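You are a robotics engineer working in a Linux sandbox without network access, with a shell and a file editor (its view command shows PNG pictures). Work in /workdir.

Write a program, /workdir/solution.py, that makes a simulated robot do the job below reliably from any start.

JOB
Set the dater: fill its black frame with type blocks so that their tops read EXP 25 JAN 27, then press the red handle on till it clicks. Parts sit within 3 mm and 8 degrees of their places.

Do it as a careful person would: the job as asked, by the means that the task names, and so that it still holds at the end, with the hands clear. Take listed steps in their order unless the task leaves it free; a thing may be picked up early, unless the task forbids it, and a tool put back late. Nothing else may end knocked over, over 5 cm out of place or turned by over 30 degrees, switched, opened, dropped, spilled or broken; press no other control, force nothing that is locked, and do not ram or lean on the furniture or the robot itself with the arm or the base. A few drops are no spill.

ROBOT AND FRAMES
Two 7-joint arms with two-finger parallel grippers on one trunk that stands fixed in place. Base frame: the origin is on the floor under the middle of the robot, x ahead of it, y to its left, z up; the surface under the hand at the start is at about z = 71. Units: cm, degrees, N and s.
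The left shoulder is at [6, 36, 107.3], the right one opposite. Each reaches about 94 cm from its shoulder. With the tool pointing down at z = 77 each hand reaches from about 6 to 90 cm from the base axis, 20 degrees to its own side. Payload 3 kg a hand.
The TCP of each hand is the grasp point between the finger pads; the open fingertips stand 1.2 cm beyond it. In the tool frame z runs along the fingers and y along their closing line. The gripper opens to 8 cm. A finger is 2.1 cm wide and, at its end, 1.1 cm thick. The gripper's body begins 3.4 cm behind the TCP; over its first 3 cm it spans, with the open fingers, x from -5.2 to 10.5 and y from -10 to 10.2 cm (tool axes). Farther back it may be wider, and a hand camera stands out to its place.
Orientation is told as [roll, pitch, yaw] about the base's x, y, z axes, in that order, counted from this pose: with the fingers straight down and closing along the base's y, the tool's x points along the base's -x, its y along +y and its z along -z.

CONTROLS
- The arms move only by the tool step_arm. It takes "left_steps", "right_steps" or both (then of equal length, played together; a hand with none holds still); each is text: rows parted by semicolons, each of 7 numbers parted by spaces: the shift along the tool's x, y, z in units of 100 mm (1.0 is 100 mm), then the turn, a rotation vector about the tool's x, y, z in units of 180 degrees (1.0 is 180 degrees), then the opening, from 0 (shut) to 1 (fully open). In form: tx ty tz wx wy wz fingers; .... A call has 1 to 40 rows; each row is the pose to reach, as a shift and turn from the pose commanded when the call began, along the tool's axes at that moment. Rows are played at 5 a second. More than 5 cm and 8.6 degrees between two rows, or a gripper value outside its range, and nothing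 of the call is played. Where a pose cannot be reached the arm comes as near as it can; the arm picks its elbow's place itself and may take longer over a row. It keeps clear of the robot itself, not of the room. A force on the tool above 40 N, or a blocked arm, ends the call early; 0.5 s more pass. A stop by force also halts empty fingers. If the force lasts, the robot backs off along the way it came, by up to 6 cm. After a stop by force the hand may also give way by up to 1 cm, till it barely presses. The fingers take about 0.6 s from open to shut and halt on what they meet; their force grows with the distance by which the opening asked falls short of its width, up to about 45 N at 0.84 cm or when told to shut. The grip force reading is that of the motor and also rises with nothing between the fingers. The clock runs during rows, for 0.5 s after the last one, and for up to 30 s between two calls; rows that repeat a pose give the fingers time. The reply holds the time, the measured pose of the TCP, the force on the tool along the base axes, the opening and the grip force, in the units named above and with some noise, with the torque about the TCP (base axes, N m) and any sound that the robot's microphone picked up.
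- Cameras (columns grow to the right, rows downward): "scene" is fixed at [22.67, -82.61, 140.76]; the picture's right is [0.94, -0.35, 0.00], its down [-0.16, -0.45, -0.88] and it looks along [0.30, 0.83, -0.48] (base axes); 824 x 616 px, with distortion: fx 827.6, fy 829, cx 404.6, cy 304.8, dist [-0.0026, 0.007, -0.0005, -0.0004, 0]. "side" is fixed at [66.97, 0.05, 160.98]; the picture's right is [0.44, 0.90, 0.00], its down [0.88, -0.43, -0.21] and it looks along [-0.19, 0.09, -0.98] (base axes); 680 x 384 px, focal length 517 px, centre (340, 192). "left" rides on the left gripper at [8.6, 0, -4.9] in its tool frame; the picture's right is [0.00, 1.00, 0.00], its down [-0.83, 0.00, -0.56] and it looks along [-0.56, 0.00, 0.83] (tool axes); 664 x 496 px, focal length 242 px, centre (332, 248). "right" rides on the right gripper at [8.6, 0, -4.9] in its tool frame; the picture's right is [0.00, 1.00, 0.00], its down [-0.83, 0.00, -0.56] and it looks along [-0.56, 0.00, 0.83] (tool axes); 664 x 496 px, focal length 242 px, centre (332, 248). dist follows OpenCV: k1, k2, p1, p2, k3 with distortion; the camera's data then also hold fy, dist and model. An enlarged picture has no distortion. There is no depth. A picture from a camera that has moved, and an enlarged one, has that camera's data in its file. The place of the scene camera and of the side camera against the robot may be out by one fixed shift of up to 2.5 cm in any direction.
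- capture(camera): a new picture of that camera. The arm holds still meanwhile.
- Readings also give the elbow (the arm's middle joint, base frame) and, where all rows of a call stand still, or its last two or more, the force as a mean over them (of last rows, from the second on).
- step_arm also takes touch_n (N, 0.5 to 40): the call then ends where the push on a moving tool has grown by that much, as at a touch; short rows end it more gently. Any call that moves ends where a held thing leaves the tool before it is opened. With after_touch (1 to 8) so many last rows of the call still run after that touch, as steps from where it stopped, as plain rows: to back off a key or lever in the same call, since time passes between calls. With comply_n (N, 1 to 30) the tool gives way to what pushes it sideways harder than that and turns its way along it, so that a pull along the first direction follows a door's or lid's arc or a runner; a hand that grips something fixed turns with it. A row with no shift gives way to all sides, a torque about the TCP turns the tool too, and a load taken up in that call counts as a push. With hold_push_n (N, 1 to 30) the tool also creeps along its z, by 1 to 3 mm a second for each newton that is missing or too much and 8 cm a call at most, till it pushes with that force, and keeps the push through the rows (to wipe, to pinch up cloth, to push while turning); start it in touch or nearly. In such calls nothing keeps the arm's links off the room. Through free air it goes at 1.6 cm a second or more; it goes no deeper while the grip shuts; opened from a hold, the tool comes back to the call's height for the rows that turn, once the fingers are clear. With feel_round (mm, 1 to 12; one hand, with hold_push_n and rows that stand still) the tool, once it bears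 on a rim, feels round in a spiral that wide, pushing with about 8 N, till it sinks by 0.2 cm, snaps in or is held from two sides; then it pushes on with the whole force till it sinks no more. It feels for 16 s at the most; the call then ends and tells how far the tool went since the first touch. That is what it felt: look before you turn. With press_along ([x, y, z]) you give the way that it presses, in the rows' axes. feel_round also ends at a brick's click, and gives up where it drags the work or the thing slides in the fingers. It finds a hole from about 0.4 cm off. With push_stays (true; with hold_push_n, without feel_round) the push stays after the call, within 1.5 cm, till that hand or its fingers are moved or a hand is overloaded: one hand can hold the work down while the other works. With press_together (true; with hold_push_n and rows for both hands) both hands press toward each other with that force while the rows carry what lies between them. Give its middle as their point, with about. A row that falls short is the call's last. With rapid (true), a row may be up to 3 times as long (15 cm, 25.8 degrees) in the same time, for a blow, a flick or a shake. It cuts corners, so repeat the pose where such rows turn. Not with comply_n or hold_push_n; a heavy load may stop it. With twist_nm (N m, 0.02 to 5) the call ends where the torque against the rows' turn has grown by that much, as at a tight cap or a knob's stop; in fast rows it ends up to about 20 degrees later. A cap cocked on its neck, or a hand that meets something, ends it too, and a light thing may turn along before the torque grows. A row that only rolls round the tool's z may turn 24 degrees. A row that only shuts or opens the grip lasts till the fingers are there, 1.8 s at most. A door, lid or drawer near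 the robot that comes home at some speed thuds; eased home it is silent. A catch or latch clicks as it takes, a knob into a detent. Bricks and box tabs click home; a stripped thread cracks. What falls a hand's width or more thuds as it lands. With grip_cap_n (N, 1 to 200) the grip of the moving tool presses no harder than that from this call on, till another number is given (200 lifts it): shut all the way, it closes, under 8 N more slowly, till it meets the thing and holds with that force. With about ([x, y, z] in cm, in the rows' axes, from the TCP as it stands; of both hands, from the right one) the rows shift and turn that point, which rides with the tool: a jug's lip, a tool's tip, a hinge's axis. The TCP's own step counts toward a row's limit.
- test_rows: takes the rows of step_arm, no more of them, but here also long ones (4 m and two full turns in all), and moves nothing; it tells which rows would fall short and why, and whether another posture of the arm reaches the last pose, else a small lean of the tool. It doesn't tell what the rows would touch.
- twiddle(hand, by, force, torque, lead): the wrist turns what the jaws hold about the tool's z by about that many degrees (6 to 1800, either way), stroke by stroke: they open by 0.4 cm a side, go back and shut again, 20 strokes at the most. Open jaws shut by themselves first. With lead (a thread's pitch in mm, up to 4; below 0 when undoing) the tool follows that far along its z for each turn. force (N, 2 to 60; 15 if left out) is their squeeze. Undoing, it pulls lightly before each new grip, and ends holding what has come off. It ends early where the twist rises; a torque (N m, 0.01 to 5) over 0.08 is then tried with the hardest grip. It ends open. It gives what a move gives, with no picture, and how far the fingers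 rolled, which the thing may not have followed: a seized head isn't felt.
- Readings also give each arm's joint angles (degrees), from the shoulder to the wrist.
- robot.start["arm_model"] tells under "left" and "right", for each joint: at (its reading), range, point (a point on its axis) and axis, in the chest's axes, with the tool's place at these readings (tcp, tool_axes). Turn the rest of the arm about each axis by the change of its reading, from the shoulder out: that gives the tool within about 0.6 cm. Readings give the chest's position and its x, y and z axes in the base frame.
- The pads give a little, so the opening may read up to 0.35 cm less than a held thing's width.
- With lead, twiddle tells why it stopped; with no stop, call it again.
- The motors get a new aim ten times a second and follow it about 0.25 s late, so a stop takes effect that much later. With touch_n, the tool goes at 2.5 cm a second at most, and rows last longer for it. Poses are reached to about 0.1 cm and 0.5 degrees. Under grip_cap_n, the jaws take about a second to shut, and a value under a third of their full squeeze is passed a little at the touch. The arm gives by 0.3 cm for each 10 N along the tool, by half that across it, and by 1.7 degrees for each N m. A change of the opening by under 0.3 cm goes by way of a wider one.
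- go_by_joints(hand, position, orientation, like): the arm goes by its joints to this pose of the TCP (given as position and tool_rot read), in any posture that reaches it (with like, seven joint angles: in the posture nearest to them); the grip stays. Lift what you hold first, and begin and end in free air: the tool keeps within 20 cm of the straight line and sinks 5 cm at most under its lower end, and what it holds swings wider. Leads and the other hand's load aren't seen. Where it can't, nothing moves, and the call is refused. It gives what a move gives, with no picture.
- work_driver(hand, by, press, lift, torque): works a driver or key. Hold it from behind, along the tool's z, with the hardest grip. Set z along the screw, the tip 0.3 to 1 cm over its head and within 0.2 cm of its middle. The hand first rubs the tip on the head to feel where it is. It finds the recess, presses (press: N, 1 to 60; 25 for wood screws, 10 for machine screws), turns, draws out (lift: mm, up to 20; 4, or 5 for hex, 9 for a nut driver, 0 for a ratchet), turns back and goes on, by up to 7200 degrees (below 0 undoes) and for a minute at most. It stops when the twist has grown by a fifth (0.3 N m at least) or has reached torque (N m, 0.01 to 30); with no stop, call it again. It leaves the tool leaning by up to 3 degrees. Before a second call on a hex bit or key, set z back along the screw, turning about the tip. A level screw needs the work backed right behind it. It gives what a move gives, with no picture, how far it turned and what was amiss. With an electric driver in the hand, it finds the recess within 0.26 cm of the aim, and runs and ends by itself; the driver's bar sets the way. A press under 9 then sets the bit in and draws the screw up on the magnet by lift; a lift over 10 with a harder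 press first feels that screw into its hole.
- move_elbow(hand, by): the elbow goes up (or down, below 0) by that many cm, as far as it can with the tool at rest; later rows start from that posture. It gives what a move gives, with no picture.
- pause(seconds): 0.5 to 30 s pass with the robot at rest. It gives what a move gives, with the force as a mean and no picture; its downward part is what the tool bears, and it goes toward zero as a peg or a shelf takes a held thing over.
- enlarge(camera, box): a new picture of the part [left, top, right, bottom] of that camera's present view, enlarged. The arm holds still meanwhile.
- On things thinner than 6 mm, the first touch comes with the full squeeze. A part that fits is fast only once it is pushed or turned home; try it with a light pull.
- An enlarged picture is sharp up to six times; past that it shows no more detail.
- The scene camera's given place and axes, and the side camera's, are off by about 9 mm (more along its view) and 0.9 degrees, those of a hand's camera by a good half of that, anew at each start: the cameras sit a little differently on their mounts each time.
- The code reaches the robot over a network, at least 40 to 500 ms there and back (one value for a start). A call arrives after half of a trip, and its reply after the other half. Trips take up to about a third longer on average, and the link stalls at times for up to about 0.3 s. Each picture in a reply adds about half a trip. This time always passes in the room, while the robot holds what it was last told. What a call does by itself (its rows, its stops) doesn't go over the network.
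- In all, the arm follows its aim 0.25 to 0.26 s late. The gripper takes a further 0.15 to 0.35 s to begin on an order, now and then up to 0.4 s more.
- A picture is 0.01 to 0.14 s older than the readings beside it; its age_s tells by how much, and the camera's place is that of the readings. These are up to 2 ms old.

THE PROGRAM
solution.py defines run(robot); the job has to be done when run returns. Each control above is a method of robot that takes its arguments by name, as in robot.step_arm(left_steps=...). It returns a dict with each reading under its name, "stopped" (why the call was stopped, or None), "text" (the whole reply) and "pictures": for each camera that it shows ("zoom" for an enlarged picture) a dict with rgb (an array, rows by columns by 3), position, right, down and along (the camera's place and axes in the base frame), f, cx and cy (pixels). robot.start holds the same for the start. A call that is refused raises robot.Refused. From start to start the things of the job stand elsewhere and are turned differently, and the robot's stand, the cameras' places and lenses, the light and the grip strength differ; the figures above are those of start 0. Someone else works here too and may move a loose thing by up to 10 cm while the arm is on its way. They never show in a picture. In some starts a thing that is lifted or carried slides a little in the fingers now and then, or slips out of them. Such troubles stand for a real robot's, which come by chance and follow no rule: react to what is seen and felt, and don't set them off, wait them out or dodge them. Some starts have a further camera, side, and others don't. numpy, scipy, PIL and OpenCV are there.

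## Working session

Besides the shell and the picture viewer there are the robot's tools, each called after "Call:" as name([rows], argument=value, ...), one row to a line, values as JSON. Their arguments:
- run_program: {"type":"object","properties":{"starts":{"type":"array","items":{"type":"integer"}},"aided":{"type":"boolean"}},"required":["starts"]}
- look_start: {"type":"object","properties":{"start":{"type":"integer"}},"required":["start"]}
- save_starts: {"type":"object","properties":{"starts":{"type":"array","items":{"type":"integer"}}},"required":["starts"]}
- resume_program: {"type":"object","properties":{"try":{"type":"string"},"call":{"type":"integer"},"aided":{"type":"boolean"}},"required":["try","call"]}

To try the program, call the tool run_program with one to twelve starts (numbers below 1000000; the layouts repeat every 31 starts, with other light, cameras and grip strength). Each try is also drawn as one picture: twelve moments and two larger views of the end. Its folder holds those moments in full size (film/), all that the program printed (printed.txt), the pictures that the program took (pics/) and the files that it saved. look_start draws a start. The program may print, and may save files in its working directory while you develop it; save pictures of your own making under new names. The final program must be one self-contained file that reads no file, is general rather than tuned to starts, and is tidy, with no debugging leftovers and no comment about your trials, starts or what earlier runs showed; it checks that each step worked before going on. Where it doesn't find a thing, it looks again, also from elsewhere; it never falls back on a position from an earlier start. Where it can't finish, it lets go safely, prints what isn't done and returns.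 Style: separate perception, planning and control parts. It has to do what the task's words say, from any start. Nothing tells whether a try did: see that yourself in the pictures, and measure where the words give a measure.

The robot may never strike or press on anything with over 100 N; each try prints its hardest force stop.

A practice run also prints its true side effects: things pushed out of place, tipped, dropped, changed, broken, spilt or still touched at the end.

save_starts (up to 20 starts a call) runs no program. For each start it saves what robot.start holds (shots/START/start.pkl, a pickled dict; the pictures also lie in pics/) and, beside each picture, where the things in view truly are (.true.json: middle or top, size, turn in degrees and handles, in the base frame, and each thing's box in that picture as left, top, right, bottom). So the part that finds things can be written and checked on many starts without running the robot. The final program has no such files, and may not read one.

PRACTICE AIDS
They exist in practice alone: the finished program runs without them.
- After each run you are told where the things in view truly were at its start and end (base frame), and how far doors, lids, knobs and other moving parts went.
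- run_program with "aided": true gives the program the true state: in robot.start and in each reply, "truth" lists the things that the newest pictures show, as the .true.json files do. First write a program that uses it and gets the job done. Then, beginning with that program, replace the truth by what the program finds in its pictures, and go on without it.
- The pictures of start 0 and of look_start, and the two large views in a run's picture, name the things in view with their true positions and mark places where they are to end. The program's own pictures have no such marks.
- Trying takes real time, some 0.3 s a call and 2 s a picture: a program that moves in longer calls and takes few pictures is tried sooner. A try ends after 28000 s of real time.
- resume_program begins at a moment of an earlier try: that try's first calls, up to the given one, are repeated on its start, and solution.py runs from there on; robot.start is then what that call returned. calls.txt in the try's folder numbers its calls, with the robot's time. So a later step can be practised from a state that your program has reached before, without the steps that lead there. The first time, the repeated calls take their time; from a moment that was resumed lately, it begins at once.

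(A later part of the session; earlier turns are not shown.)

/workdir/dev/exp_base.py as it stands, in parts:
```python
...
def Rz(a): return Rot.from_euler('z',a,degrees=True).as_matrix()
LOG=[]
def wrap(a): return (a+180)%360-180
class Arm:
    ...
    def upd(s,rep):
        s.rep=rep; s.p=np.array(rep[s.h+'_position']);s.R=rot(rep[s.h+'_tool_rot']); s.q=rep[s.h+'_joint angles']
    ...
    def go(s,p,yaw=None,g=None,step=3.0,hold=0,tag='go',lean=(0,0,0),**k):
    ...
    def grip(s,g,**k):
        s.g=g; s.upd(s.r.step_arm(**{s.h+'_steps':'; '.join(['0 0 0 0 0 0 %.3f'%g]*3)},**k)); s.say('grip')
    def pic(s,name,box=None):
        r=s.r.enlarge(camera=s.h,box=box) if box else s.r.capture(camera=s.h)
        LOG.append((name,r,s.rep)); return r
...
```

View /workdir/dev/t1.png

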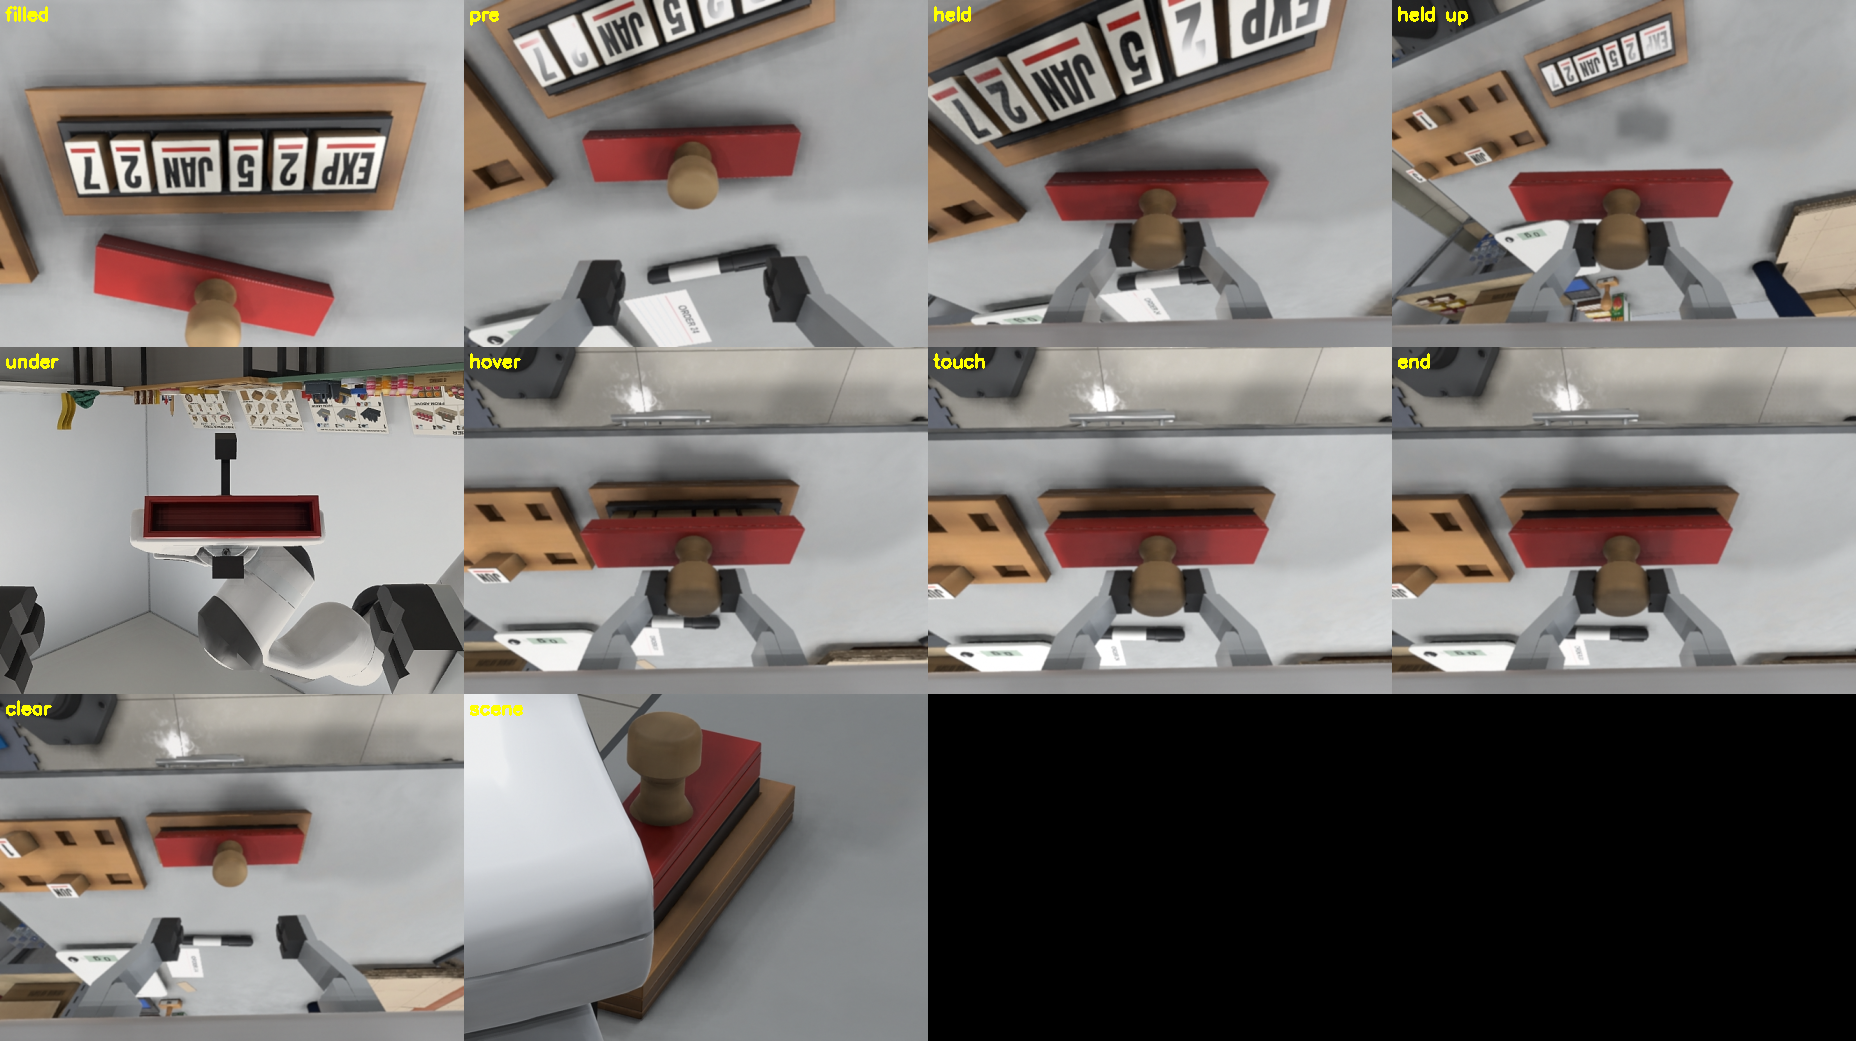

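```bash
cd /workdir; cat dev/exp_base.py > solution.py; cat >> solution.py <<'E'
np.set_printoptions(suppress=True)
def run(robot):
    L=Arm(robot,'left'); Rr=Arm(robot,'right')
    L.say=Rr.say=lambda t:None
    Rr.go([35,-40,105],0)
    L.go([55,5,105],0)
    things=L.pic('s')['truth']+robot.start['truth']
    fr=[t for t in things if 'frame' in t['name']][0]
    F=np.array(fr['centre'])*[1,1,0]; ex=Rz(-135)[:,0]
    used=[]
    def near(name,c,T):
        T=[t for t in T if t['name'].startswith(name) and (abs(t['centre'][2]-73.1)>.05 or t['tilt'])]
        return min(T,key=lambda t:np.linalg.norm(np.array(t['centre'])-c)) if T else None
    def watch(tag,name,off):
        r=L.rep; t=near(name,L.p,L.pic('w')['truth']); LOG.pop()
        d=L.R.T@(np.array(t['centre'])-L.p) if t else None
        heard=[l for l in r['text'].split('\n') if 'heard' in l]
        if t is None or np.linalg.norm(d-[0,0,off])>.2 or t['tilt']>1 or r['stopped'] or heard: print('  !!',tag,name,r['time'],None if t is None else (np.round(d,2),t['centre'],t['yaw'],t['tilt']),r['left_finger_gap'],r['stopped'],heard)
        return r['left_finger_gap']>1
    for name,x in [('exp',-5.2),('two',-2.7),('five',-.9),('jan',1.6),('two',4.1),('seven',5.9),('dater h',0)]:
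        t=[t for t in things if t['name'].startswith(name) and t['centre'] not in used][0]; used.append(t['centre'])
        H=name[0]=='d'; up=2.0 if H else 1.5
        c=np.array(t['centre'])+[0,0,up]
        if np.hypot(c[0]-6,c[1]-36)>78.5: continue
        L.go(c+[0,0,7],None,g=.6 if H else .42)
        for k in range(2):
            t2=near(name,c,L.pic('p')['truth']); LOG.pop()
            if t2 is None: print('  !! lost',name); t2=t
            if t2['centre']!=t['centre']: print('  !! moved',k,name,L.rep['time'],t['centre'],t['yaw'],t2['centre'],t2['yaw'],t2['tilt']); t=t2
            c=np.array(t['centre'])+[0,0,up]
            opts=[wrap(t['yaw']+180+90*H),t['yaw']+90*H]
            kk=int(np.argmin([abs(wrap(o+60)) for o in opts])); yaw=opts[kk]
            L.go(c+[0,0,3],yaw)
        L.go(c+[0,0,.2],yaw,step=.5,touch_n=4)
        L.grip(0)
        L.go(c+[0,0,7],yaw)
        if not watch('lift',name,up+.2): continue
        y2=[45,-135][kk] if not H else -45
        P=F+ex*x
        L.go(P+[0,0,81+2*H],y2)
        if not watch('carry',name,up+.2): continue
        L.go(P+[0,0,77.3+3*H],y2)
        if not watch('lower',name,up+.2): continue
        L.go(P+[0,0,74.3+3.5*H],y2,step=.3,touch_n=4)
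        h=[l for l in L.rep['text'].split('\n') if 'heard' in l]
        if L.p[2]>75.2+3.7*H:
            L.upd(robot.step_arm(left_steps='; '.join(['0 0 0 0 0 0 0']*3),hold_push_n=6,feel_round=3))
            h+=['feel']+[l for l in L.rep['text'].split('\n') if 'heard' in l]
        print(name,L.p[2],L.rep['left_gripper_force'],h)
        L.grip(.6 if H else .42)
        L.go(L.p+[0,0,7],y2)
    print('end')
E
```

```text
(no output)
```

Call:
run_program(starts=[4,5,6,7,14,16,17,18], aided=true)

```text
start 4: the program ran to its end; ended at 163 s after 113 calls; force stops 0; side effects: none; picture: runs/009_start4/film.png
truly, at the start (base frame, cm): exp type block middle [70.2, 4.4, 72.5], turned 65.0 degrees; two type block middle [59.0, -5.6, 72.5], turned -42.0 degrees; five type block middle [54.8, -10.2, 72.5], turned -77.0 degrees; jan type block middle [51.2, -14.9, 72.5], turned 158.0 degrees; two type block middle [66.0, -2.4, 72.5], turned 169.0 degrees; seven type block middle [63.9, -9.4, 72.5], turned -135.0 degrees; dater handle middle [66.8, 8.7, 73.8], turned -133.0 degrees; dater frame middle [62.6, 14.5, 72.8], turned -135.0 degrees; kitchen scale tare button middle [57.9, -24.7, 72.9], slid to -0.0 (shut 0.0, open 0.2); kitchen scale middle [67.9, -26.9, 71.9], turned -135.0 degrees; jun type block middle [51.8, -4.0, 72.9], turned -135.0 degrees; three type block middle [44.0, -11.9, 72.9], turned -135.0 degrees; order card middle [76.7, -15.2, 71.0], turned -47.0 degrees; black marker pen middle [74.9, -2.6, 71.9], turned 135.0 degrees; one type block middle [46.0, -1.4, 72.9], turned -135.0 degrees; marker cap middle [78.6, 0.7, 72.0], turned 134.0 degrees
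truly, at the end (base frame, cm): exp type block middle [66.4, 18.2, 73.1], turned -135.0 degrees; two type block middle [64.6, 16.4, 73.1], turned -135.0 degrees; five type block middle [63.3, 15.1, 73.1], turned -135.0 degrees; jan type block middle [61.6, 13.4, 73.1], turned -135.0 degrees; two type block middle [59.7, 11.6, 73.1], turned -135.0 degrees; seven type block middle [62.4, -2.1, 72.5], turned -135.0 degrees; dater handle middle [62.6, 14.5, 76.4], turned -135.0 degrees; dater frame middle [62.6, 14.5, 72.8], turned -135.0 degrees; jun type block middle [51.8, -4.0, 72.9], turned -135.0 degrees; marker cap middle [78.6, 0.7, 72.0], turned 134.0 degrees; black marker pen middle [74.9, -2.6, 71.9], turned 135.0 degrees; one type block middle [46.0, -1.4, 72.9], turned -135.0 degrees; three type block middle [44.0, -11.9, 72.9], turned -135.0 degrees; order card middle [76.7, -15.2, 71.0], turned -47.0 degrees; top cabinet drawer middle [70.9, -1.6, 50.3], slid to 0.0 (shut 0.0, open 45.5); kitchen scale tare button middle [57.9, -24.7, 72.9], slid to -0.0 (shut 0.0, open 0.2)
truly, parts that move: kitchen scale tare button slides from 0 (shut) to 2 (open) mm: -0 at the start, -0 to -0 on the way, -0 at the end; top cabinet drawer slides from 0 (shut) to 455 (open) mm: 0 at the start, 0 to 0 on the way, 0 at the end
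exp 74.81 28.2 []
two 74.85 28.3 []
five 74.7 27.7 ['feel']
jan 74.78 28.0 ['feel']
  !! carry two 118.4 (array([0.17, 0.03, 1.59]), [59.6, 11.5, 79.6], -135.0, 1) 2.08 None []
  !! lower two 119.9 (array([0.21, 0.03, 1.6 ]), [59.5, 11.5, 75.7], -135.0, 1) 2.08 None []
two 74.7 28.4 ['feel']
  !! carry seven 144.0 (array([-5.91, 10.95,  8.61]), [62.4, -2.1, 72.5], -135.0, 0) 0.0 stopped in row 7 (left hand): the held thing left the tool; the commanded pose is now the measured one []
dater h 78.59 27.8 []
end

start 5: the program ran to its end; ended at 200 s after 119 calls; force stops 0; side effects: none; picture: runs/009_start5/film.png
truly, at the start (base frame, cm): exp type block middle [59.1, -5.1, 72.5], turned 58.0 degrees; two type block middle [56.7, 0.8, 72.5], turned -44.0 degrees; five type block middle [46.4, 6.1, 72.9], turned -135.0 degrees; jan type block middle [54.0, 20.0, 72.5], turned 160.0 degrees; two type block middle [66.5, 9.7, 72.5], turned -137.0 degrees; seven type block middle [70.8, 15.6, 72.5], turned -117.0 degrees; dater handle middle [81.4, 18.7, 73.8], turned 52.0 degrees; dater frame middle [66.1, 25.1, 72.8], turned -135.0 degrees; kitchen scale tare button middle [61.5, -14.1, 72.9], slid to -0.0 (shut 0.0, open 0.2); kitchen scale middle [71.4, -16.2, 71.9], turned -135.0 degrees; one type block middle [49.5, 9.2, 72.9], turned -135.0 degrees; jun type block middle [55.4, 6.6, 72.9], turned -135.0 degrees; three type block middle [47.5, -1.3, 72.9], turned -135.0 degrees; order card middle [80.3, -4.6, 71.0], turned -47.0 degrees; marker cap middle [82.1, 11.3, 72.0], turned 134.0 degrees; black marker pen middle [78.5, 8.0, 71.9], turned 135.0 degrees
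truly, at the end (base frame, cm): exp type block middle [69.9, 28.8, 73.1], turned -135.0 degrees; two type block middle [68.1, 27.0, 73.1], turned -135.0 degrees; five type block middle [66.9, 25.8, 73.1], turned -135.0 degrees; jan type block middle [65.1, 24.0, 73.1], turned -135.0 degrees; two type block middle [63.3, 22.2, 73.1], turned -135.0 degrees; seven type block middle [62.1, 20.9, 73.1], turned -135.0 degrees; dater handle middle [66.2, 25.1, 76.3], turned 45.0 degrees; dater frame middle [66.2, 25.1, 72.8], turned -135.0 degrees; jun type block middle [55.4, 6.6, 72.9], turned -135.0 degrees; marker cap middle [82.1, 11.3, 72.0], turned 134.0 degrees; black marker pen middle [78.5, 8.0, 71.9], turned 135.0 degrees; one type block middle [49.5, 9.2, 72.9], turned -135.0 degrees; three type block middle [47.5, -1.3, 72.9], turned -135.0 degrees; order card middle [80.3, -4.6, 71.0], turned -47.0 degrees; top cabinet drawer middle [74.4, 9.0, 50.3], slid to 0.0 (shut 0.0, open 45.5); kitchen scale tare button middle [61.5, -14.1, 72.9], slid to -0.0 (shut 0.0, open 0.2)
truly, parts that move: kitchen scale tare button slides from 0 (shut) to 2 (open) mm: -0 at the start, -0 to -0 on the way, -0 at the end; right front corner flap tab turns from 0 (shut) to 60 (open) degrees: 0 at the start, 0 to 0 on the way, 0 at the end; right front corner flap turns from 0 (shut) to 90 (open) degrees: 0 at the start, 0 to 0 on the way, 0 at the end; top cabinet drawer slides from 0 (shut) to 455 (open) mm: 0 at the start, 0 to 0 on the way, 0 at the end; right front corner flap turns from 0 (shut) to 90 (open) degrees: 0 at the start, 0 to 0 on the way, 0 at the end; right front corner flap turns from 0 (shut) to 90 (open) degrees: 0 at the start, 0 to 0 on the way, 0 at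 the end
  !! lift exp 19.4 (array([0.1 , 0.06, 1.55]), [59.2, -5.1, 79.2], 58.0, 2) 2.11 None []
  !! carry exp 24.6 (array([0.04, 0.02, 1.72]), [69.9, 28.8, 79.4], -136.0, 2) 2.05 None []
  !! lower exp 26.0 (array([0.03, 0.08, 1.81]), [69.7, 28.8, 75.7], -135.0, 2) 2.05 None []
exp 74.83 31.2 ['feel']
two 75.79 31.0 ['feel']
five 74.74 30.9 ['feel']
jan 74.85 30.7 []
two 74.69 31.2 ['feel']
seven 74.84 30.5 []
dater h 78.56 30.5 ['heard: snap']
end

start 6: the program ran to its end; ended at 202 s after 121 calls; force stops 0; side effects: none; picture: runs/009_start6/film.png
truly, at the start (base frame, cm): exp type block middle [59.5, -4.8, 72.5], turned 61.0 degrees; two type block middle [71.6, 11.3, 72.5], turned 32.0 degrees; five type block middle [64.9, 5.2, 72.5], turned -78.0 degrees; jan type block middle [51.0, -10.8, 72.5], turned 139.0 degrees; two type block middle [52.6, 18.1, 72.5], turned -9.0 degrees; seven type block middle [59.2, 9.8, 72.5], turned -66.0 degrees; dater handle middle [74.9, 22.7, 73.8], turned -138.0 degrees; kitchen scale tare button middle [57.9, -17.6, 72.9], slid to -0.0 (shut 0.0, open 0.2); kitchen scale middle [67.9, -19.8, 71.9], turned -135.0 degrees; three type block middle [44.0, -4.8, 72.9], turned -135.0 degrees; jun type block middle [51.8, 3.0, 72.9], turned -135.0 degrees; order card middle [76.7, -8.1, 71.0], turned -47.0 degrees; one type block middle [46.0, 5.7, 72.9], turned -135.0 degrees; black marker pen middle [74.9, 4.5, 71.9], turned 135.0 degrees; card offcut middle [84.1, -17.7, 71.0], turned -115.0 degrees; dater frame middle [62.6, 21.6, 72.8], turned -135.0 degrees
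truly, at the end (base frame, cm): exp type block middle [66.2, 25.3, 73.1], turned -135.0 degrees; two type block middle [64.4, 23.5, 73.1], turned -135.0 degrees; five type block middle [63.2, 22.2, 73.1], turned -135.0 degrees; jan type block middle [61.4, 20.5, 73.1], turned -135.0 degrees; two type block middle [59.6, 18.7, 73.1], turned -135.0 degrees; seven type block middle [58.3, 17.4, 73.1], turned -135.0 degrees; dater handle middle [62.5, 21.6, 76.3], turned -135.0 degrees; dater frame middle [62.5, 21.6, 72.8], turned -135.0 degrees; jun type block middle [51.8, 3.0, 72.9], turned -135.0 degrees; marker cap middle [78.6, 7.8, 72.0], turned 134.0 degrees; black marker pen middle [74.9, 4.5, 71.9], turned 135.0 degrees; one type block middle [46.0, 5.7, 72.9], turned -135.0 degrees; three type block middle [44.0, -4.8, 72.9], turned -135.0 degrees; order card middle [76.7, -8.1, 71.0], turned -47.0 degrees; top cabinet drawer middle [70.9, 5.5, 50.3], slid to 0.0 (shut 0.0, open 45.5); kitchen scale tare button middle [57.9, -17.6, 72.9], slid to -0.0 (shut 0.0, open 0.2)
truly, parts that move: kitchen scale tare button slides from 0 (shut) to 2 (open) mm: -0 at the start, -0 to -0 on the way, -0 at the end; top cabinet drawer slides from 0 (shut) to 455 (open) mm: 0 at the start, 0 to 0 on the way, 0 at the end; right front corner flap tab turns from 0 (shut) to 60 (open) degrees: 0 at the start, 0 to 0 on the way, 0 at the end; right front corner flap turns from 0 (shut) to 90 (open) degrees: 0 at the start, 0 to 0 on the way, 0 at the end; right front corner flap turns from 0 (shut) to 90 (open) degrees: 0 at the start, 0 to 0 on the way, 0 at the end; right front corner flap turns from 0 (shut) to 90 (open) degrees: 0 at the start, 0 to 0 on the way, 0 at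 the end
exp 74.77 22.6 ['feel']
two 74.85 23.1 ['feel']
five 74.72 23.1 ['feel']
jan 74.8 23.3 ['feel']
two 74.73 23.2 ['feel']
seven 74.71 23.1 ['feel']
dater h 78.64 22.9 ['heard: snap']
end

start 7: the program ran to its end; ended at 177 s after 119 calls; force stops 0; side effects: none; picture: runs/009_start7/film.png
truly, at the start (base frame, cm): exp type block middle [57.5, 0.3, 72.5], turned 24.0 degrees; two type block middle [50.1, -11.8, 72.5], turned -69.0 degrees; five type block middle [52.0, 16.5, 72.5], turned -152.0 degrees; jan type block middle [59.1, -7.3, 72.5], turned 155.0 degrees; two type block middle [37.9, 2.3, 72.5], turned 107.0 degrees; seven type block middle [61.0, 10.0, 72.5], turned -92.0 degrees; dater handle middle [71.2, 13.6, 73.8], turned -136.0 degrees; kitchen scale tare button middle [57.9, -17.6, 72.9], slid to -0.0 (shut 0.0, open 0.2); kitchen scale middle [67.9, -19.8, 71.9], turned -135.0 degrees; jun type block middle [51.8, 3.0, 72.9], turned -135.0 degrees; order card middle [76.7, -8.1, 71.0], turned -47.0 degrees; three type block middle [44.0, -4.8, 72.9], turned -135.0 degrees; black marker pen middle [74.9, 4.5, 71.9], turned 135.0 degrees; one type block middle [46.0, 5.7, 72.9], turned -135.0 degrees; card offcut middle [84.1, -17.7, 71.0], turned -115.0 degrees; marker cap middle [78.6, 7.8, 72.0], turned 134.0 degrees
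truly, at the end (base frame, cm): exp type block middle [66.2, 25.3, 73.1], turned -135.0 degrees; two type block middle [64.4, 23.5, 73.1], turned -135.0 degrees; five type block middle [63.1, 22.2, 73.1], turned -135.0 degrees; jan type block middle [61.4, 20.5, 73.1], turned -135.0 degrees; two type block middle [59.6, 18.7, 73.1], turned -135.0 degrees; seven type block middle [58.4, 17.4, 73.1], turned -135.0 degrees; dater handle middle [62.5, 21.6, 76.3], turned -135.0 degrees; dater frame middle [62.5, 21.6, 72.8], turned -135.0 degrees; jun type block middle [51.8, 3.0, 72.9], turned -135.0 degrees; marker cap middle [78.6, 7.8, 72.0], turned 134.0 degrees; black marker pen middle [74.9, 4.5, 71.9], turned 135.0 degrees; one type block middle [46.0, 5.7, 72.9], turned -135.0 degrees; three type block middle [44.0, -4.8, 72.9], turned -135.0 degrees; order card middle [76.7, -8.1, 71.0], turned -47.0 degrees; top cabinet drawer middle [70.9, 5.5, 50.3], slid to 0.0 (shut 0.0, open 45.5); kitchen scale tare button middle [57.9, -17.6, 72.9], slid to -0.0 (shut 0.0, open 0.2)
truly, parts that move: kitchen scale tare button slides from 0 (shut) to 2 (open) mm: -0 at the start, -0 to -0 on the way, -0 at the end; top cabinet drawer slides from 0 (shut) to 455 (open) mm: 0 at the start, 0 to 0 on the way, 0 at the end; right front corner flap tab turns from 0 (shut) to 60 (open) degrees: 0 at the start, 0 to 0 on the way, 0 at the end
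exp 74.79 21.0 ['feel']
  !! lift two 45.6 (array([-0.08,  0.02,  1.5 ]), [50.0, -11.9, 79.6], -70.0, 1) 2.1 None []
two 74.68 21.5 ['feel']
five 74.83 21.0 []
  !! lower jan 99.5 (array([ 0.08, -0.03,  1.89]), [61.4, 20.4, 75.5], -135.0, 1) 2.1 None []
jan 74.88 20.8 ['feel']
two 74.94 20.5 ['feel']
seven 74.87 20.2 []
dater h 78.41 20.8 ['heard: snap']
end

start 14: the program ran to its end; ended at 207 s after 120 calls; force stops 0; side effects: none; picture: runs/009_start14/film.png
truly, at the start (base frame, cm): exp type block middle [68.2, 6.6, 72.5], turned 178.0 degrees; two type block middle [59.1, -0.6, 72.5], turned -60.0 degrees; five type block middle [48.5, -7.6, 72.5], turned 124.0 degrees; jan type block middle [54.5, 15.4, 72.5], turned 135.0 degrees; two type block middle [53.9, -4.9, 72.5], turned -83.0 degrees; seven type block middle [62.3, 2.8, 72.5], turned 23.0 degrees; dater handle middle [68.7, 18.4, 73.8], turned -137.0 degrees; kitchen scale tare button middle [57.9, -17.6, 72.9], slid to -0.0 (shut 0.0, open 0.2); kitchen scale middle [67.9, -19.8, 71.9], turned -135.0 degrees; dater frame middle [62.6, 21.6, 72.8], turned -135.0 degrees; three type block middle [44.0, -4.8, 72.9], turned -135.0 degrees; jun type block middle [51.8, 3.1, 72.9], turned -135.0 degrees; one type block middle [46.0, 5.7, 72.9], turned -135.0 degrees; order card middle [76.7, -8.1, 71.0], turned -47.0 degrees; black marker pen middle [74.9, 4.5, 71.9], turned 135.0 degrees; card offcut middle [84.1, -17.7, 71.0], turned -115.0 degrees
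truly, at the end (base frame, cm): exp type block middle [66.2, 25.3, 73.1], turned -135.0 degrees; two type block middle [64.5, 23.6, 73.1], turned -135.0 degrees; five type block middle [63.2, 22.3, 73.1], turned -135.0 degrees; jan type block middle [61.4, 20.5, 73.1], turned -135.0 degrees; two type block middle [59.7, 18.7, 73.1], turned -135.0 degrees; seven type block middle [58.4, 17.5, 73.1], turned -135.0 degrees; dater handle middle [62.6, 21.6, 76.3], turned -134.0 degrees; dater frame middle [62.6, 21.6, 72.8], turned -135.0 degrees; jun type block middle [51.8, 3.1, 72.9], turned -135.0 degrees; marker cap middle [78.6, 7.8, 72.0], turned 134.0 degrees; black marker pen middle [74.9, 4.5, 71.9], turned 135.0 degrees; one type block middle [46.0, 5.7, 72.9], turned -135.0 degrees; three type block middle [44.0, -4.8, 72.9], turned -135.0 degrees; order card middle [76.7, -8.1, 71.0], turned -47.0 degrees; top cabinet drawer middle [70.9, 5.5, 50.3], slid to 0.0 (shut 0.0, open 45.5); kitchen scale tare button middle [57.9, -17.6, 72.9], slid to -0.0 (shut 0.0, open 0.2)
truly, parts that move: kitchen scale tare button slides from 0 (shut) to 2 (open) mm: -0 at the start, -0 to -0 on the way, -0 at the end; top cabinet drawer slides from 0 (shut) to 455 (open) mm: 0 at the start, 0 to 0 on the way, 0 at the end; right front corner flap turns from 0 (shut) to 90 (open) degrees: 0 at the start, 0 to 0 on the way, 0 at the end; right front corner flap tab turns from 0 (shut) to 60 (open) degrees: 0 at the start, 0 to 0 on the way, 0 at the end
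exp 74.82 35.1 ['feel']
two 74.76 34.7 ['feel']
five 74.77 35.0 ['feel']
jan 74.74 35.3 ['feel']
two 74.77 35.2 []
seven 74.79 34.9 ['feel']
  !! moved 0 dater h 184.9 [68.7, 18.4, 73.8] -137.0 [69.1, 10.1, 73.8] -133.0 0
dater h 78.55 35.1 ['heard: snap']
end

start 16: the program ran to its end; ended at 168 s after 109 calls; force stops 0; side effects: none; picture: runs/009_start16/film.png
truly, at the start (base frame, cm): exp type block middle [58.7, -4.2, 72.5], turned -38.0 degrees; two type block middle [68.5, 11.9, 72.5], turned 99.0 degrees; five type block middle [61.7, 26.8, 72.5], turned -131.0 degrees; jan type block middle [66.8, 5.6, 72.5], turned -50.0 degrees; two type block middle [39.6, 6.7, 72.5], turned 33.0 degrees; seven type block middle [54.4, -8.0, 72.5], turned -3.0 degrees; dater handle middle [77.3, 25.2, 73.8], turned -127.0 degrees; kitchen scale tare button middle [61.4, -14.1, 72.9], slid to -0.0 (shut 0.0, open 0.2); jun type block middle [55.4, 6.6, 72.9], turned -135.0 degrees; three type block middle [47.5, -1.3, 72.9], turned -135.0 degrees; kitchen scale middle [71.4, -16.3, 71.9], turned -135.0 degrees; one type block middle [49.5, 9.2, 72.9], turned -135.0 degrees; order card middle [80.3, -4.6, 71.0], turned -47.0 degrees; dater frame middle [66.1, 25.1, 72.8], turned -135.0 degrees; black marker pen middle [78.5, 8.0, 71.9], turned 135.0 degrees; marker cap middle [82.1, 11.3, 72.0], turned 134.0 degrees
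truly, at the end (base frame, cm): exp type block middle [74.7, 16.2, 72.4], turned -70.0 degrees; two type block middle [68.5, 12.5, 72.5], turned 105.0 degrees; five type block middle [66.7, 25.8, 73.1], turned -135.0 degrees; jan type block middle [65.0, 24.0, 73.1], turned -135.0 degrees; two type block middle [63.2, 22.3, 73.1], turned -135.0 degrees; seven type block middle [62.0, 21.0, 73.1], turned -135.0 degrees; dater handle middle [66.1, 25.2, 76.3], turned -135.0 degrees; dater frame middle [66.1, 25.2, 72.8], turned -135.0 degrees; jun type block middle [55.4, 6.6, 72.9], turned -135.0 degrees; marker cap middle [82.1, 11.3, 72.0], turned 134.0 degrees; black marker pen middle [78.5, 8.0, 71.9], turned 135.0 degrees; one type block middle [49.5, 9.2, 72.9], turned -135.0 degrees; three type block middle [47.5, -1.3, 72.9], turned -135.0 degrees; order card middle [80.3, -4.6, 71.0], turned -47.0 degrees; top cabinet drawer middle [74.4, 9.0, 50.3], slid to 0.0 (shut 0.0, open 45.5); kitchen scale tare button middle [61.4, -14.1, 72.9], slid to -0.0 (shut 0.0, open 0.2)
truly, parts that move: kitchen scale tare button slides from 0 (shut) to 2 (open) mm: -0 at the start, -0 to -0 on the way, -0 at the end; top cabinet drawer slides from 0 (shut) to 455 (open) mm: 0 at the start, 0 to 0 on the way, 0 at the end; right front corner flap turns from 0 (shut) to 90 (open) degrees: 0 at the start, 0 to 0 on the way, 0 at the end
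  !! carry exp 23.8 (array([-5.36, 12.28,  8.7 ]), [74.7, 16.2, 72.4], -70.0, 90) 0.0 stopped in row 13 (left hand): the held thing left the tool; the commanded pose is now the measured one []
  !! carry two 37.3 (array([-2.85, -3.07,  8.45]), [68.5, 12.5, 72.5], 105.0, 0) 0.01 stopped in row 7 (left hand): the held thing left the tool; the commanded pose is now the measured one []
  !! lift five 49.3 (array([0.01, 0.02, 2.21]), [61.7, 26.8, 78.7], -131.0, 1) 2.09 None []
  !! carry five 50.8 (array([ 0.02, -0.05,  2.24]), [66.8, 25.8, 78.8], -135.0, 0) 2.09 None []
  !! lower five 52.3 (array([-0.02, -0.01,  2.15]), [66.7, 25.7, 75.2], -135.0, 0) 2.09 None []
five 75.31 25.2 ['feel']
jan 74.76 24.6 ['feel']
two 74.71 25.1 ['feel']
seven 74.74 25.3 ['feel']
dater h 78.5 25.5 ['heard: snap']
end

start 17: the program ran to its end; ended at 165 s after 120 calls; force stops 0; side effects: none; picture: runs/009_start17/film.png
truly, at the start (base frame, cm): exp type block middle [46.9, -11.5, 72.5], turned 24.0 degrees; two type block middle [64.1, 6.1, 72.5], turned 133.0 degrees; five type block middle [59.8, 3.5, 72.5], turned 157.0 degrees; jan type block middle [35.3, 2.2, 72.5], turned 54.0 degrees; two type block middle [52.0, -5.0, 72.5], turned -32.0 degrees; seven type block middle [64.7, 1.7, 72.5], turned 100.0 degrees; dater handle middle [74.0, 23.7, 73.8], turned -137.0 degrees; kitchen scale tare button middle [54.4, -21.1, 72.9], slid to -0.0 (shut 0.0, open 0.2); kitchen scale middle [64.3, -23.3, 71.9], turned -135.0 degrees; dater frame middle [59.0, 18.0, 72.8], turned -135.0 degrees; jun type block middle [48.3, -0.5, 72.9], turned -135.0 degrees; order card middle [73.2, -11.7, 71.0], turned -47.0 degrees; three type block middle [40.4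, -8.3, 72.9], turned -135.0 degrees; black marker pen middle [71.4, 0.9, 71.9], turned 135.0 degrees; one type block middle [42.4, 2.1, 72.9], turned -135.0 degrees; card offcut middle [80.6, -21.2, 71.0], turned -115.0 degrees
truly, at the end (base frame, cm): exp type block middle [62.6, 21.7, 73.1], turned -135.0 degrees; two type block middle [60.9, 20.0, 73.1], turned -135.0 degrees; five type block middle [59.6, 18.7, 73.1], turned -135.0 degrees; jan type block middle [57.8, 16.9, 73.1], turned -135.0 degrees; two type block middle [56.1, 15.2, 73.1], turned -135.0 degrees; seven type block middle [54.8, 13.9, 73.1], turned -135.0 degrees; dater handle middle [59.0, 18.0, 76.3], turned -135.0 degrees; dater frame middle [59.0, 18.0, 72.8], turned -135.0 degrees; jun type block middle [48.3, -0.5, 72.9], turned -135.0 degrees; marker cap middle [75.0, 4.3, 72.0], turned 134.0 degrees; black marker pen middle [71.4, 0.9, 71.9], turned 135.0 degrees; one type block middle [42.4, 2.1, 72.9], turned -135.0 degrees; three type block middle [40.4, -8.3, 72.9], turned -135.0 degrees; order card middle [73.2, -11.7, 71.0], turned -47.0 degrees; top cabinet drawer middle [67.4, 1.9, 50.3], slid to 0.0 (shut 0.0, open 45.5); kitchen scale tare button middle [54.4, -21.1, 72.9], slid to -0.0 (shut 0.0, open 0.2)
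truly, parts that move: kitchen scale tare button slides from 0 (shut) to 2 (open) mm: -0 at the start, -0 to -0 on the way, -0 at the end; right front corner flap turns from 0 (shut) to 90 (open) degrees: 0 at the start, 0 to 0 on the way, 0 at the end; right side wall turns from 0 (shut) to 90 (open) degrees: 0 at the start, 0 to 0 on the way, 0 at the end; right front corner flap tab turns from 0 (shut) to 60 (open) degrees: 0 at the start, 0 to 0 on the way, 0 at the end; right front corner flap turns from 0 (shut) to 90 (open) degrees: 0 at the start, 0 to 0 on the way, 0 at the end; right front corner flap turns from 0 (shut) to 90 (open) degrees: 0 at the start, 0 to 0 on the way, 0 at the end; front wall turns from 0 (shut) to 90 (open) degrees: 0 at the start, 0 to 0 on the way, 0 at the end; right side wall front tab turns from 0 (shut) to 60 (open) degrees: -0 at the start, -0 to -0 on the way, -0 at the end
exp 74.97 32.7 []
two 74.76 33.1 ['feel']
five 74.84 33.2 []
  !! lift jan 83.7 (array([-0.05,  0.03,  2.05]), [35.1, 2.3, 79.0], 54.0, 0) 2.07 None []
  !! carry jan 88.7 (array([-0.04,  0.  ,  2.08]), [58.0, 16.7, 78.8], -135.0, 0) 2.07 None []
  !! lower jan 89.8 (array([0.03, 0.03, 2.07]), [57.9, 16.9, 75.1], -135.0, 0) 2.07 None []
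jan 75.2 33.3 ['feel']
two 74.79 32.1 ['feel']
seven 74.69 33.0 ['feel']
dater h 78.56 33.3 ['feel', 'heard: snap']
end

start 18: the program ran to its end; ended at 199 s after 119 calls; force stops 0; side effects: none; picture: runs/009_start18/film.png
truly, at the start (base frame, cm): exp type block middle [64.0, -0.1, 72.5], turned 105.0 degrees; two type block middle [71.5, 6.5, 72.5], turned -165.0 degrees; five type block middle [64.7, 9.7, 72.5], turned -1.0 degrees; jan type block middle [56.8, 16.3, 72.5], turned -122.0 degrees; two type block middle [37.4, -3.2, 72.5], turned -91.0 degrees; seven type block middle [50.9, -12.7, 72.5], turned 44.0 degrees; dater handle middle [77.3, 16.6, 73.8], turned 74.0 degrees; kitchen scale tare button middle [57.9, -24.7, 72.9], slid to -0.0 (shut 0.0, open 0.2); jun type block middle [51.8, -4.0, 72.9], turned -135.0 degrees; three type block middle [44.0, -11.9, 72.9], turned -135.0 degrees; kitchen scale middle [67.9, -26.9, 71.9], turned -135.0 degrees; one type block middle [46.0, -1.4, 72.9], turned -135.0 degrees; black marker pen middle [74.9, -2.6, 71.9], turned 135.0 degrees; order card middle [76.7, -15.2, 71.0], turned -47.0 degrees; marker cap middle [78.6, 0.7, 72.0], turned 134.0 degrees; dater frame middle [62.6, 14.5, 72.8], turned -135.0 degrees
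truly, at the end (base frame, cm): exp type block middle [66.3, 18.2, 73.1], turned -135.0 degrees; two type block middle [64.5, 16.4, 73.1], turned -135.0 degrees; five type block middle [63.2, 15.1, 73.1], turned -135.0 degrees; jan type block middle [61.5, 13.4, 73.1], turned -135.0 degrees; two type block middle [59.8, 11.6, 73.1], turned -135.0 degrees; seven type block middle [58.5, 10.3, 73.1], turned -135.0 degrees; dater handle middle [62.6, 14.5, 76.3], turned 45.0 degrees; dater frame middle [62.6, 14.5, 72.8], turned -135.0 degrees; jun type block middle [51.8, -4.0, 72.9], turned -135.0 degrees; marker cap middle [78.6, 0.7, 72.0], turned 134.0 degrees; black marker pen middle [74.9, -2.6, 71.9], turned 135.0 degrees; one type block middle [46.0, -1.4, 72.9], turned -135.0 degrees; three type block middle [44.0, -11.9, 72.9], turned -135.0 degrees; order card middle [76.7, -15.2, 71.0], turned -47.0 degrees; top cabinet drawer middle [70.9, -1.6, 50.3], slid to 0.0 (shut 0.0, open 45.5); kitchen scale tare button middle [57.9, -24.7, 72.9], slid to -0.0 (shut 0.0, open 0.2)
truly, parts that move: kitchen scale tare button slides from 0 (shut) to 2 (open) mm: -0 at the start, -0 to -0 on the way, -0 at the end; top cabinet drawer slides from 0 (shut) to 455 (open) mm: 0 at the start, 0 to 0 on the way, 0 at the end; right front corner flap tab turns from 0 (shut) to 60 (open) degrees: 0 at the start, 0 to 0 on the way, 0 at the end; right front corner flap turns from 0 (shut) to 90 (open) degrees: 0 at the start, 0 to 0 on the way, 0 at the end; right front corner flap turns from 0 (shut) to 90 (open) degrees: 0 at the start, 0 to 0 on the way, 0 at the end; right front corner flap turns from 0 (shut) to 90 (open) degrees: 0 at the start, 0 to 0 on the way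, 0 at the end; right side wall front tab turns from 0 (shut) to 60 (open) degrees: -0 at the start, -0 to -0 on the way, -0 at the end
  !! lower exp 25.6 (array([-0.19,  0.04,  1.79]), [66.4, 18.3, 75.5], -135.0, 0) 2.08 None []
exp 74.87 44.8 ['feel']
  !! carry two 62.2 (array([ 0.12, -0.01,  1.54]), [64.5, 16.4, 79.5], -135.0, 1) 2.09 None []
two 74.71 45.0 ['feel']
five 74.75 45.0 ['feel']
jan 74.82 44.7 ['feel']
two 74.78 44.9 []
seven 74.7 45.0 []
dater h 78.5 45.1 ['heard: snap']
end
```

```bash
cd /workdir; for d in runs/009* runs/01[0-6]*; do echo $d; cut -c1-220 $d/printed.txt; done
```

```text
runs/009_start14
exp 74.82 35.1 ['feel']
two 74.76 34.7 ['feel']
five 74.77 35.0 ['feel']
jan 74.74 35.3 ['feel']
two 74.77 35.2 []
seven 74.79 34.9 ['feel']
  !! moved 0 dater h 184.9 [68.7, 18.4, 73.8] -137.0 [69.1, 10.1, 73.8] -133.0 0
dater h 78.55 35.1 ['heard: snap']
end
runs/009_start16
  !! carry exp 23.8 (array([-5.36, 12.28,  8.7 ]), [74.7, 16.2, 72.4], -70.0, 90) 0.0 stopped in row 13 (left hand): the held thing left the tool; the commanded pose is now the measured one []
  !! carry two 37.3 (array([-2.85, -3.07,  8.45]), [68.5, 12.5, 72.5], 105.0, 0) 0.01 stopped in row 7 (left hand): the held thing left the tool; the commanded pose is now the measured one []
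  !! lift five 49.3 (array([0.01, 0.02, 2.21]), [61.7, 26.8, 78.7], -131.0, 1) 2.09 None []
  !! carry five 50.8 (array([ 0.02, -0.05,  2.24]), [66.8, 25.8, 78.8], -135.0, 0) 2.09 None []
  !! lower five 52.3 (array([-0.02, -0.01,  2.15]), [66.7, 25.7, 75.2], -135.0, 0) 2.09 None []
five 75.31 25.2 ['feel']
jan 74.76 24.6 ['feel']
two 74.71 25.1 ['feel']
seven 74.74 25.3 ['feel']
dater h 78.5 25.5 ['heard: snap']
end
runs/009_start17
exp 74.97 32.7 []
two 74.76 33.1 ['feel']
five 74.84 33.2 []
  !! lift jan 83.7 (array([-0.05,  0.03,  2.05]), [35.1, 2.3, 79.0], 54.0, 0) 2.07 None []
  !! carry jan 88.7 (array([-0.04,  0.  ,  2.08]), [58.0, 16.7, 78.8], -135.0, 0) 2.07 None []
  !! lower jan 89.8 (array([0.03, 0.03, 2.07]), [57.9, 16.9, 75.1], -135.0, 0) 2.07 None []
jan 75.2 33.3 ['feel']
two 74.79 32.1 ['feel']
seven 74.69 33.0 ['feel']
dater h 78.56 33.3 ['feel', 'heard: snap']
end
runs/009_start18
  !! lower exp 25.6 (array([-0.19,  0.04,  1.79]), [66.4, 18.3, 75.5], -135.0, 0) 2.08 None []
exp 74.87 44.8 ['feel']
  !! carry two 62.2 (array([ 0.12, -0.01,  1.54]), [64.5, 16.4, 79.5], -135.0, 1) 2.09 None []
two 74.71 45.0 ['feel']
five 74.75 45.0 ['feel']
jan 74.82 44.7 ['feel']
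two 74.78 44.9 []
seven 74.7 45.0 []
dater h 78.5 45.1 ['heard: snap']
end
runs/009_start4
exp 74.81 28.2 []
two 74.85 28.3 []
five 74.7 27.7 ['feel']
jan 74.78 28.0 ['feel']
  !! carry two 118.4 (array([0.17, 0.03, 1.59]), [59.6, 11.5, 79.6], -135.0, 1) 2.08 None []
  !! lower two 119.9 (array([0.21, 0.03, 1.6 ]), [59.5, 11.5, 75.7], -135.0, 1) 2.08 None []
two 74.7 28.4 ['feel']
  !! carry seven 144.0 (array([-5.91, 10.95,  8.61]), [62.4, -2.1, 72.5], -135.0, 0) 0.0 stopped in row 7 (left hand): the held thing left the tool; the commanded pose is now the measured one []
dater h 78.59 27.8 []
end
runs/009_start5
  !! lift exp 19.4 (array([0.1 , 0.06, 1.55]), [59.2, -5.1, 79.2], 58.0, 2) 2.11 None []
  !! carry exp 24.6 (array([0.04, 0.02, 1.72]), [69.9, 28.8, 79.4], -136.0, 2) 2.05 None []
  !! lower exp 26.0 (array([0.03, 0.08, 1.81]), [69.7, 28.8, 75.7], -135.0, 2) 2.05 None []
exp 74.83 31.2 ['feel']
two 75.79 31.0 ['feel']
five 74.74 30.9 ['feel']
jan 74.85 30.7 []
two 74.69 31.2 ['feel']
seven 74.84 30.5 []
dater h 78.56 30.5 ['heard: snap']
end
runs/009_start6
exp 74.77 22.6 ['feel']
two 74.85 23.1 ['feel']
five 74.72 23.1 ['feel']
jan 74.8 23.3 ['feel']
two 74.73 23.2 ['feel']
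seven 74.71 23.1 ['feel']
dater h 78.64 22.9 ['heard: snap']
end
runs/009_start7
exp 74.79 21.0 ['feel']
  !! lift two 45.6 (array([-0.08,  0.02,  1.5 ]), [50.0, -11.9, 79.6], -70.0, 1) 2.1 None []
two 74.68 21.5 ['feel']
five 74.83 21.0 []
  !! lower jan 99.5 (array([ 0.08, -0.03,  1.89]), [61.4, 20.4, 75.5], -135.0, 1) 2.1 None []
jan 74.88 20.8 ['feel']
two 74.94 20.5 ['feel']
seven 74.87 20.2 []
dater h 78.41 20.8 ['heard: snap']
end
runs/01[0-6]*cut: 'runs/01[0-6]*/printed.txt': No such file or directory
```

```bash
cd /workdir; sed -i 's/up=2.0 if H else 1.5/up=2.0 if H else .7/; s/L.go(P+\[0,0,77.3+3\*H\],y2)/L.go(P+[0,0,76.6+3.7*H],y2)/; s/if L.p\[2\]>75.2+3.7\*H/if L.p[2]>74.9+4*H/' solution.py; grep -n "up=\|76.6\|74.9+" solution.py
```

```text
65:        H=name[0]=='d'; up=2.0 if H else .7
85:        L.go(P+[0,0,76.6+3.7*H],y2)
89:        if L.p[2]>74.9+4*H:
```

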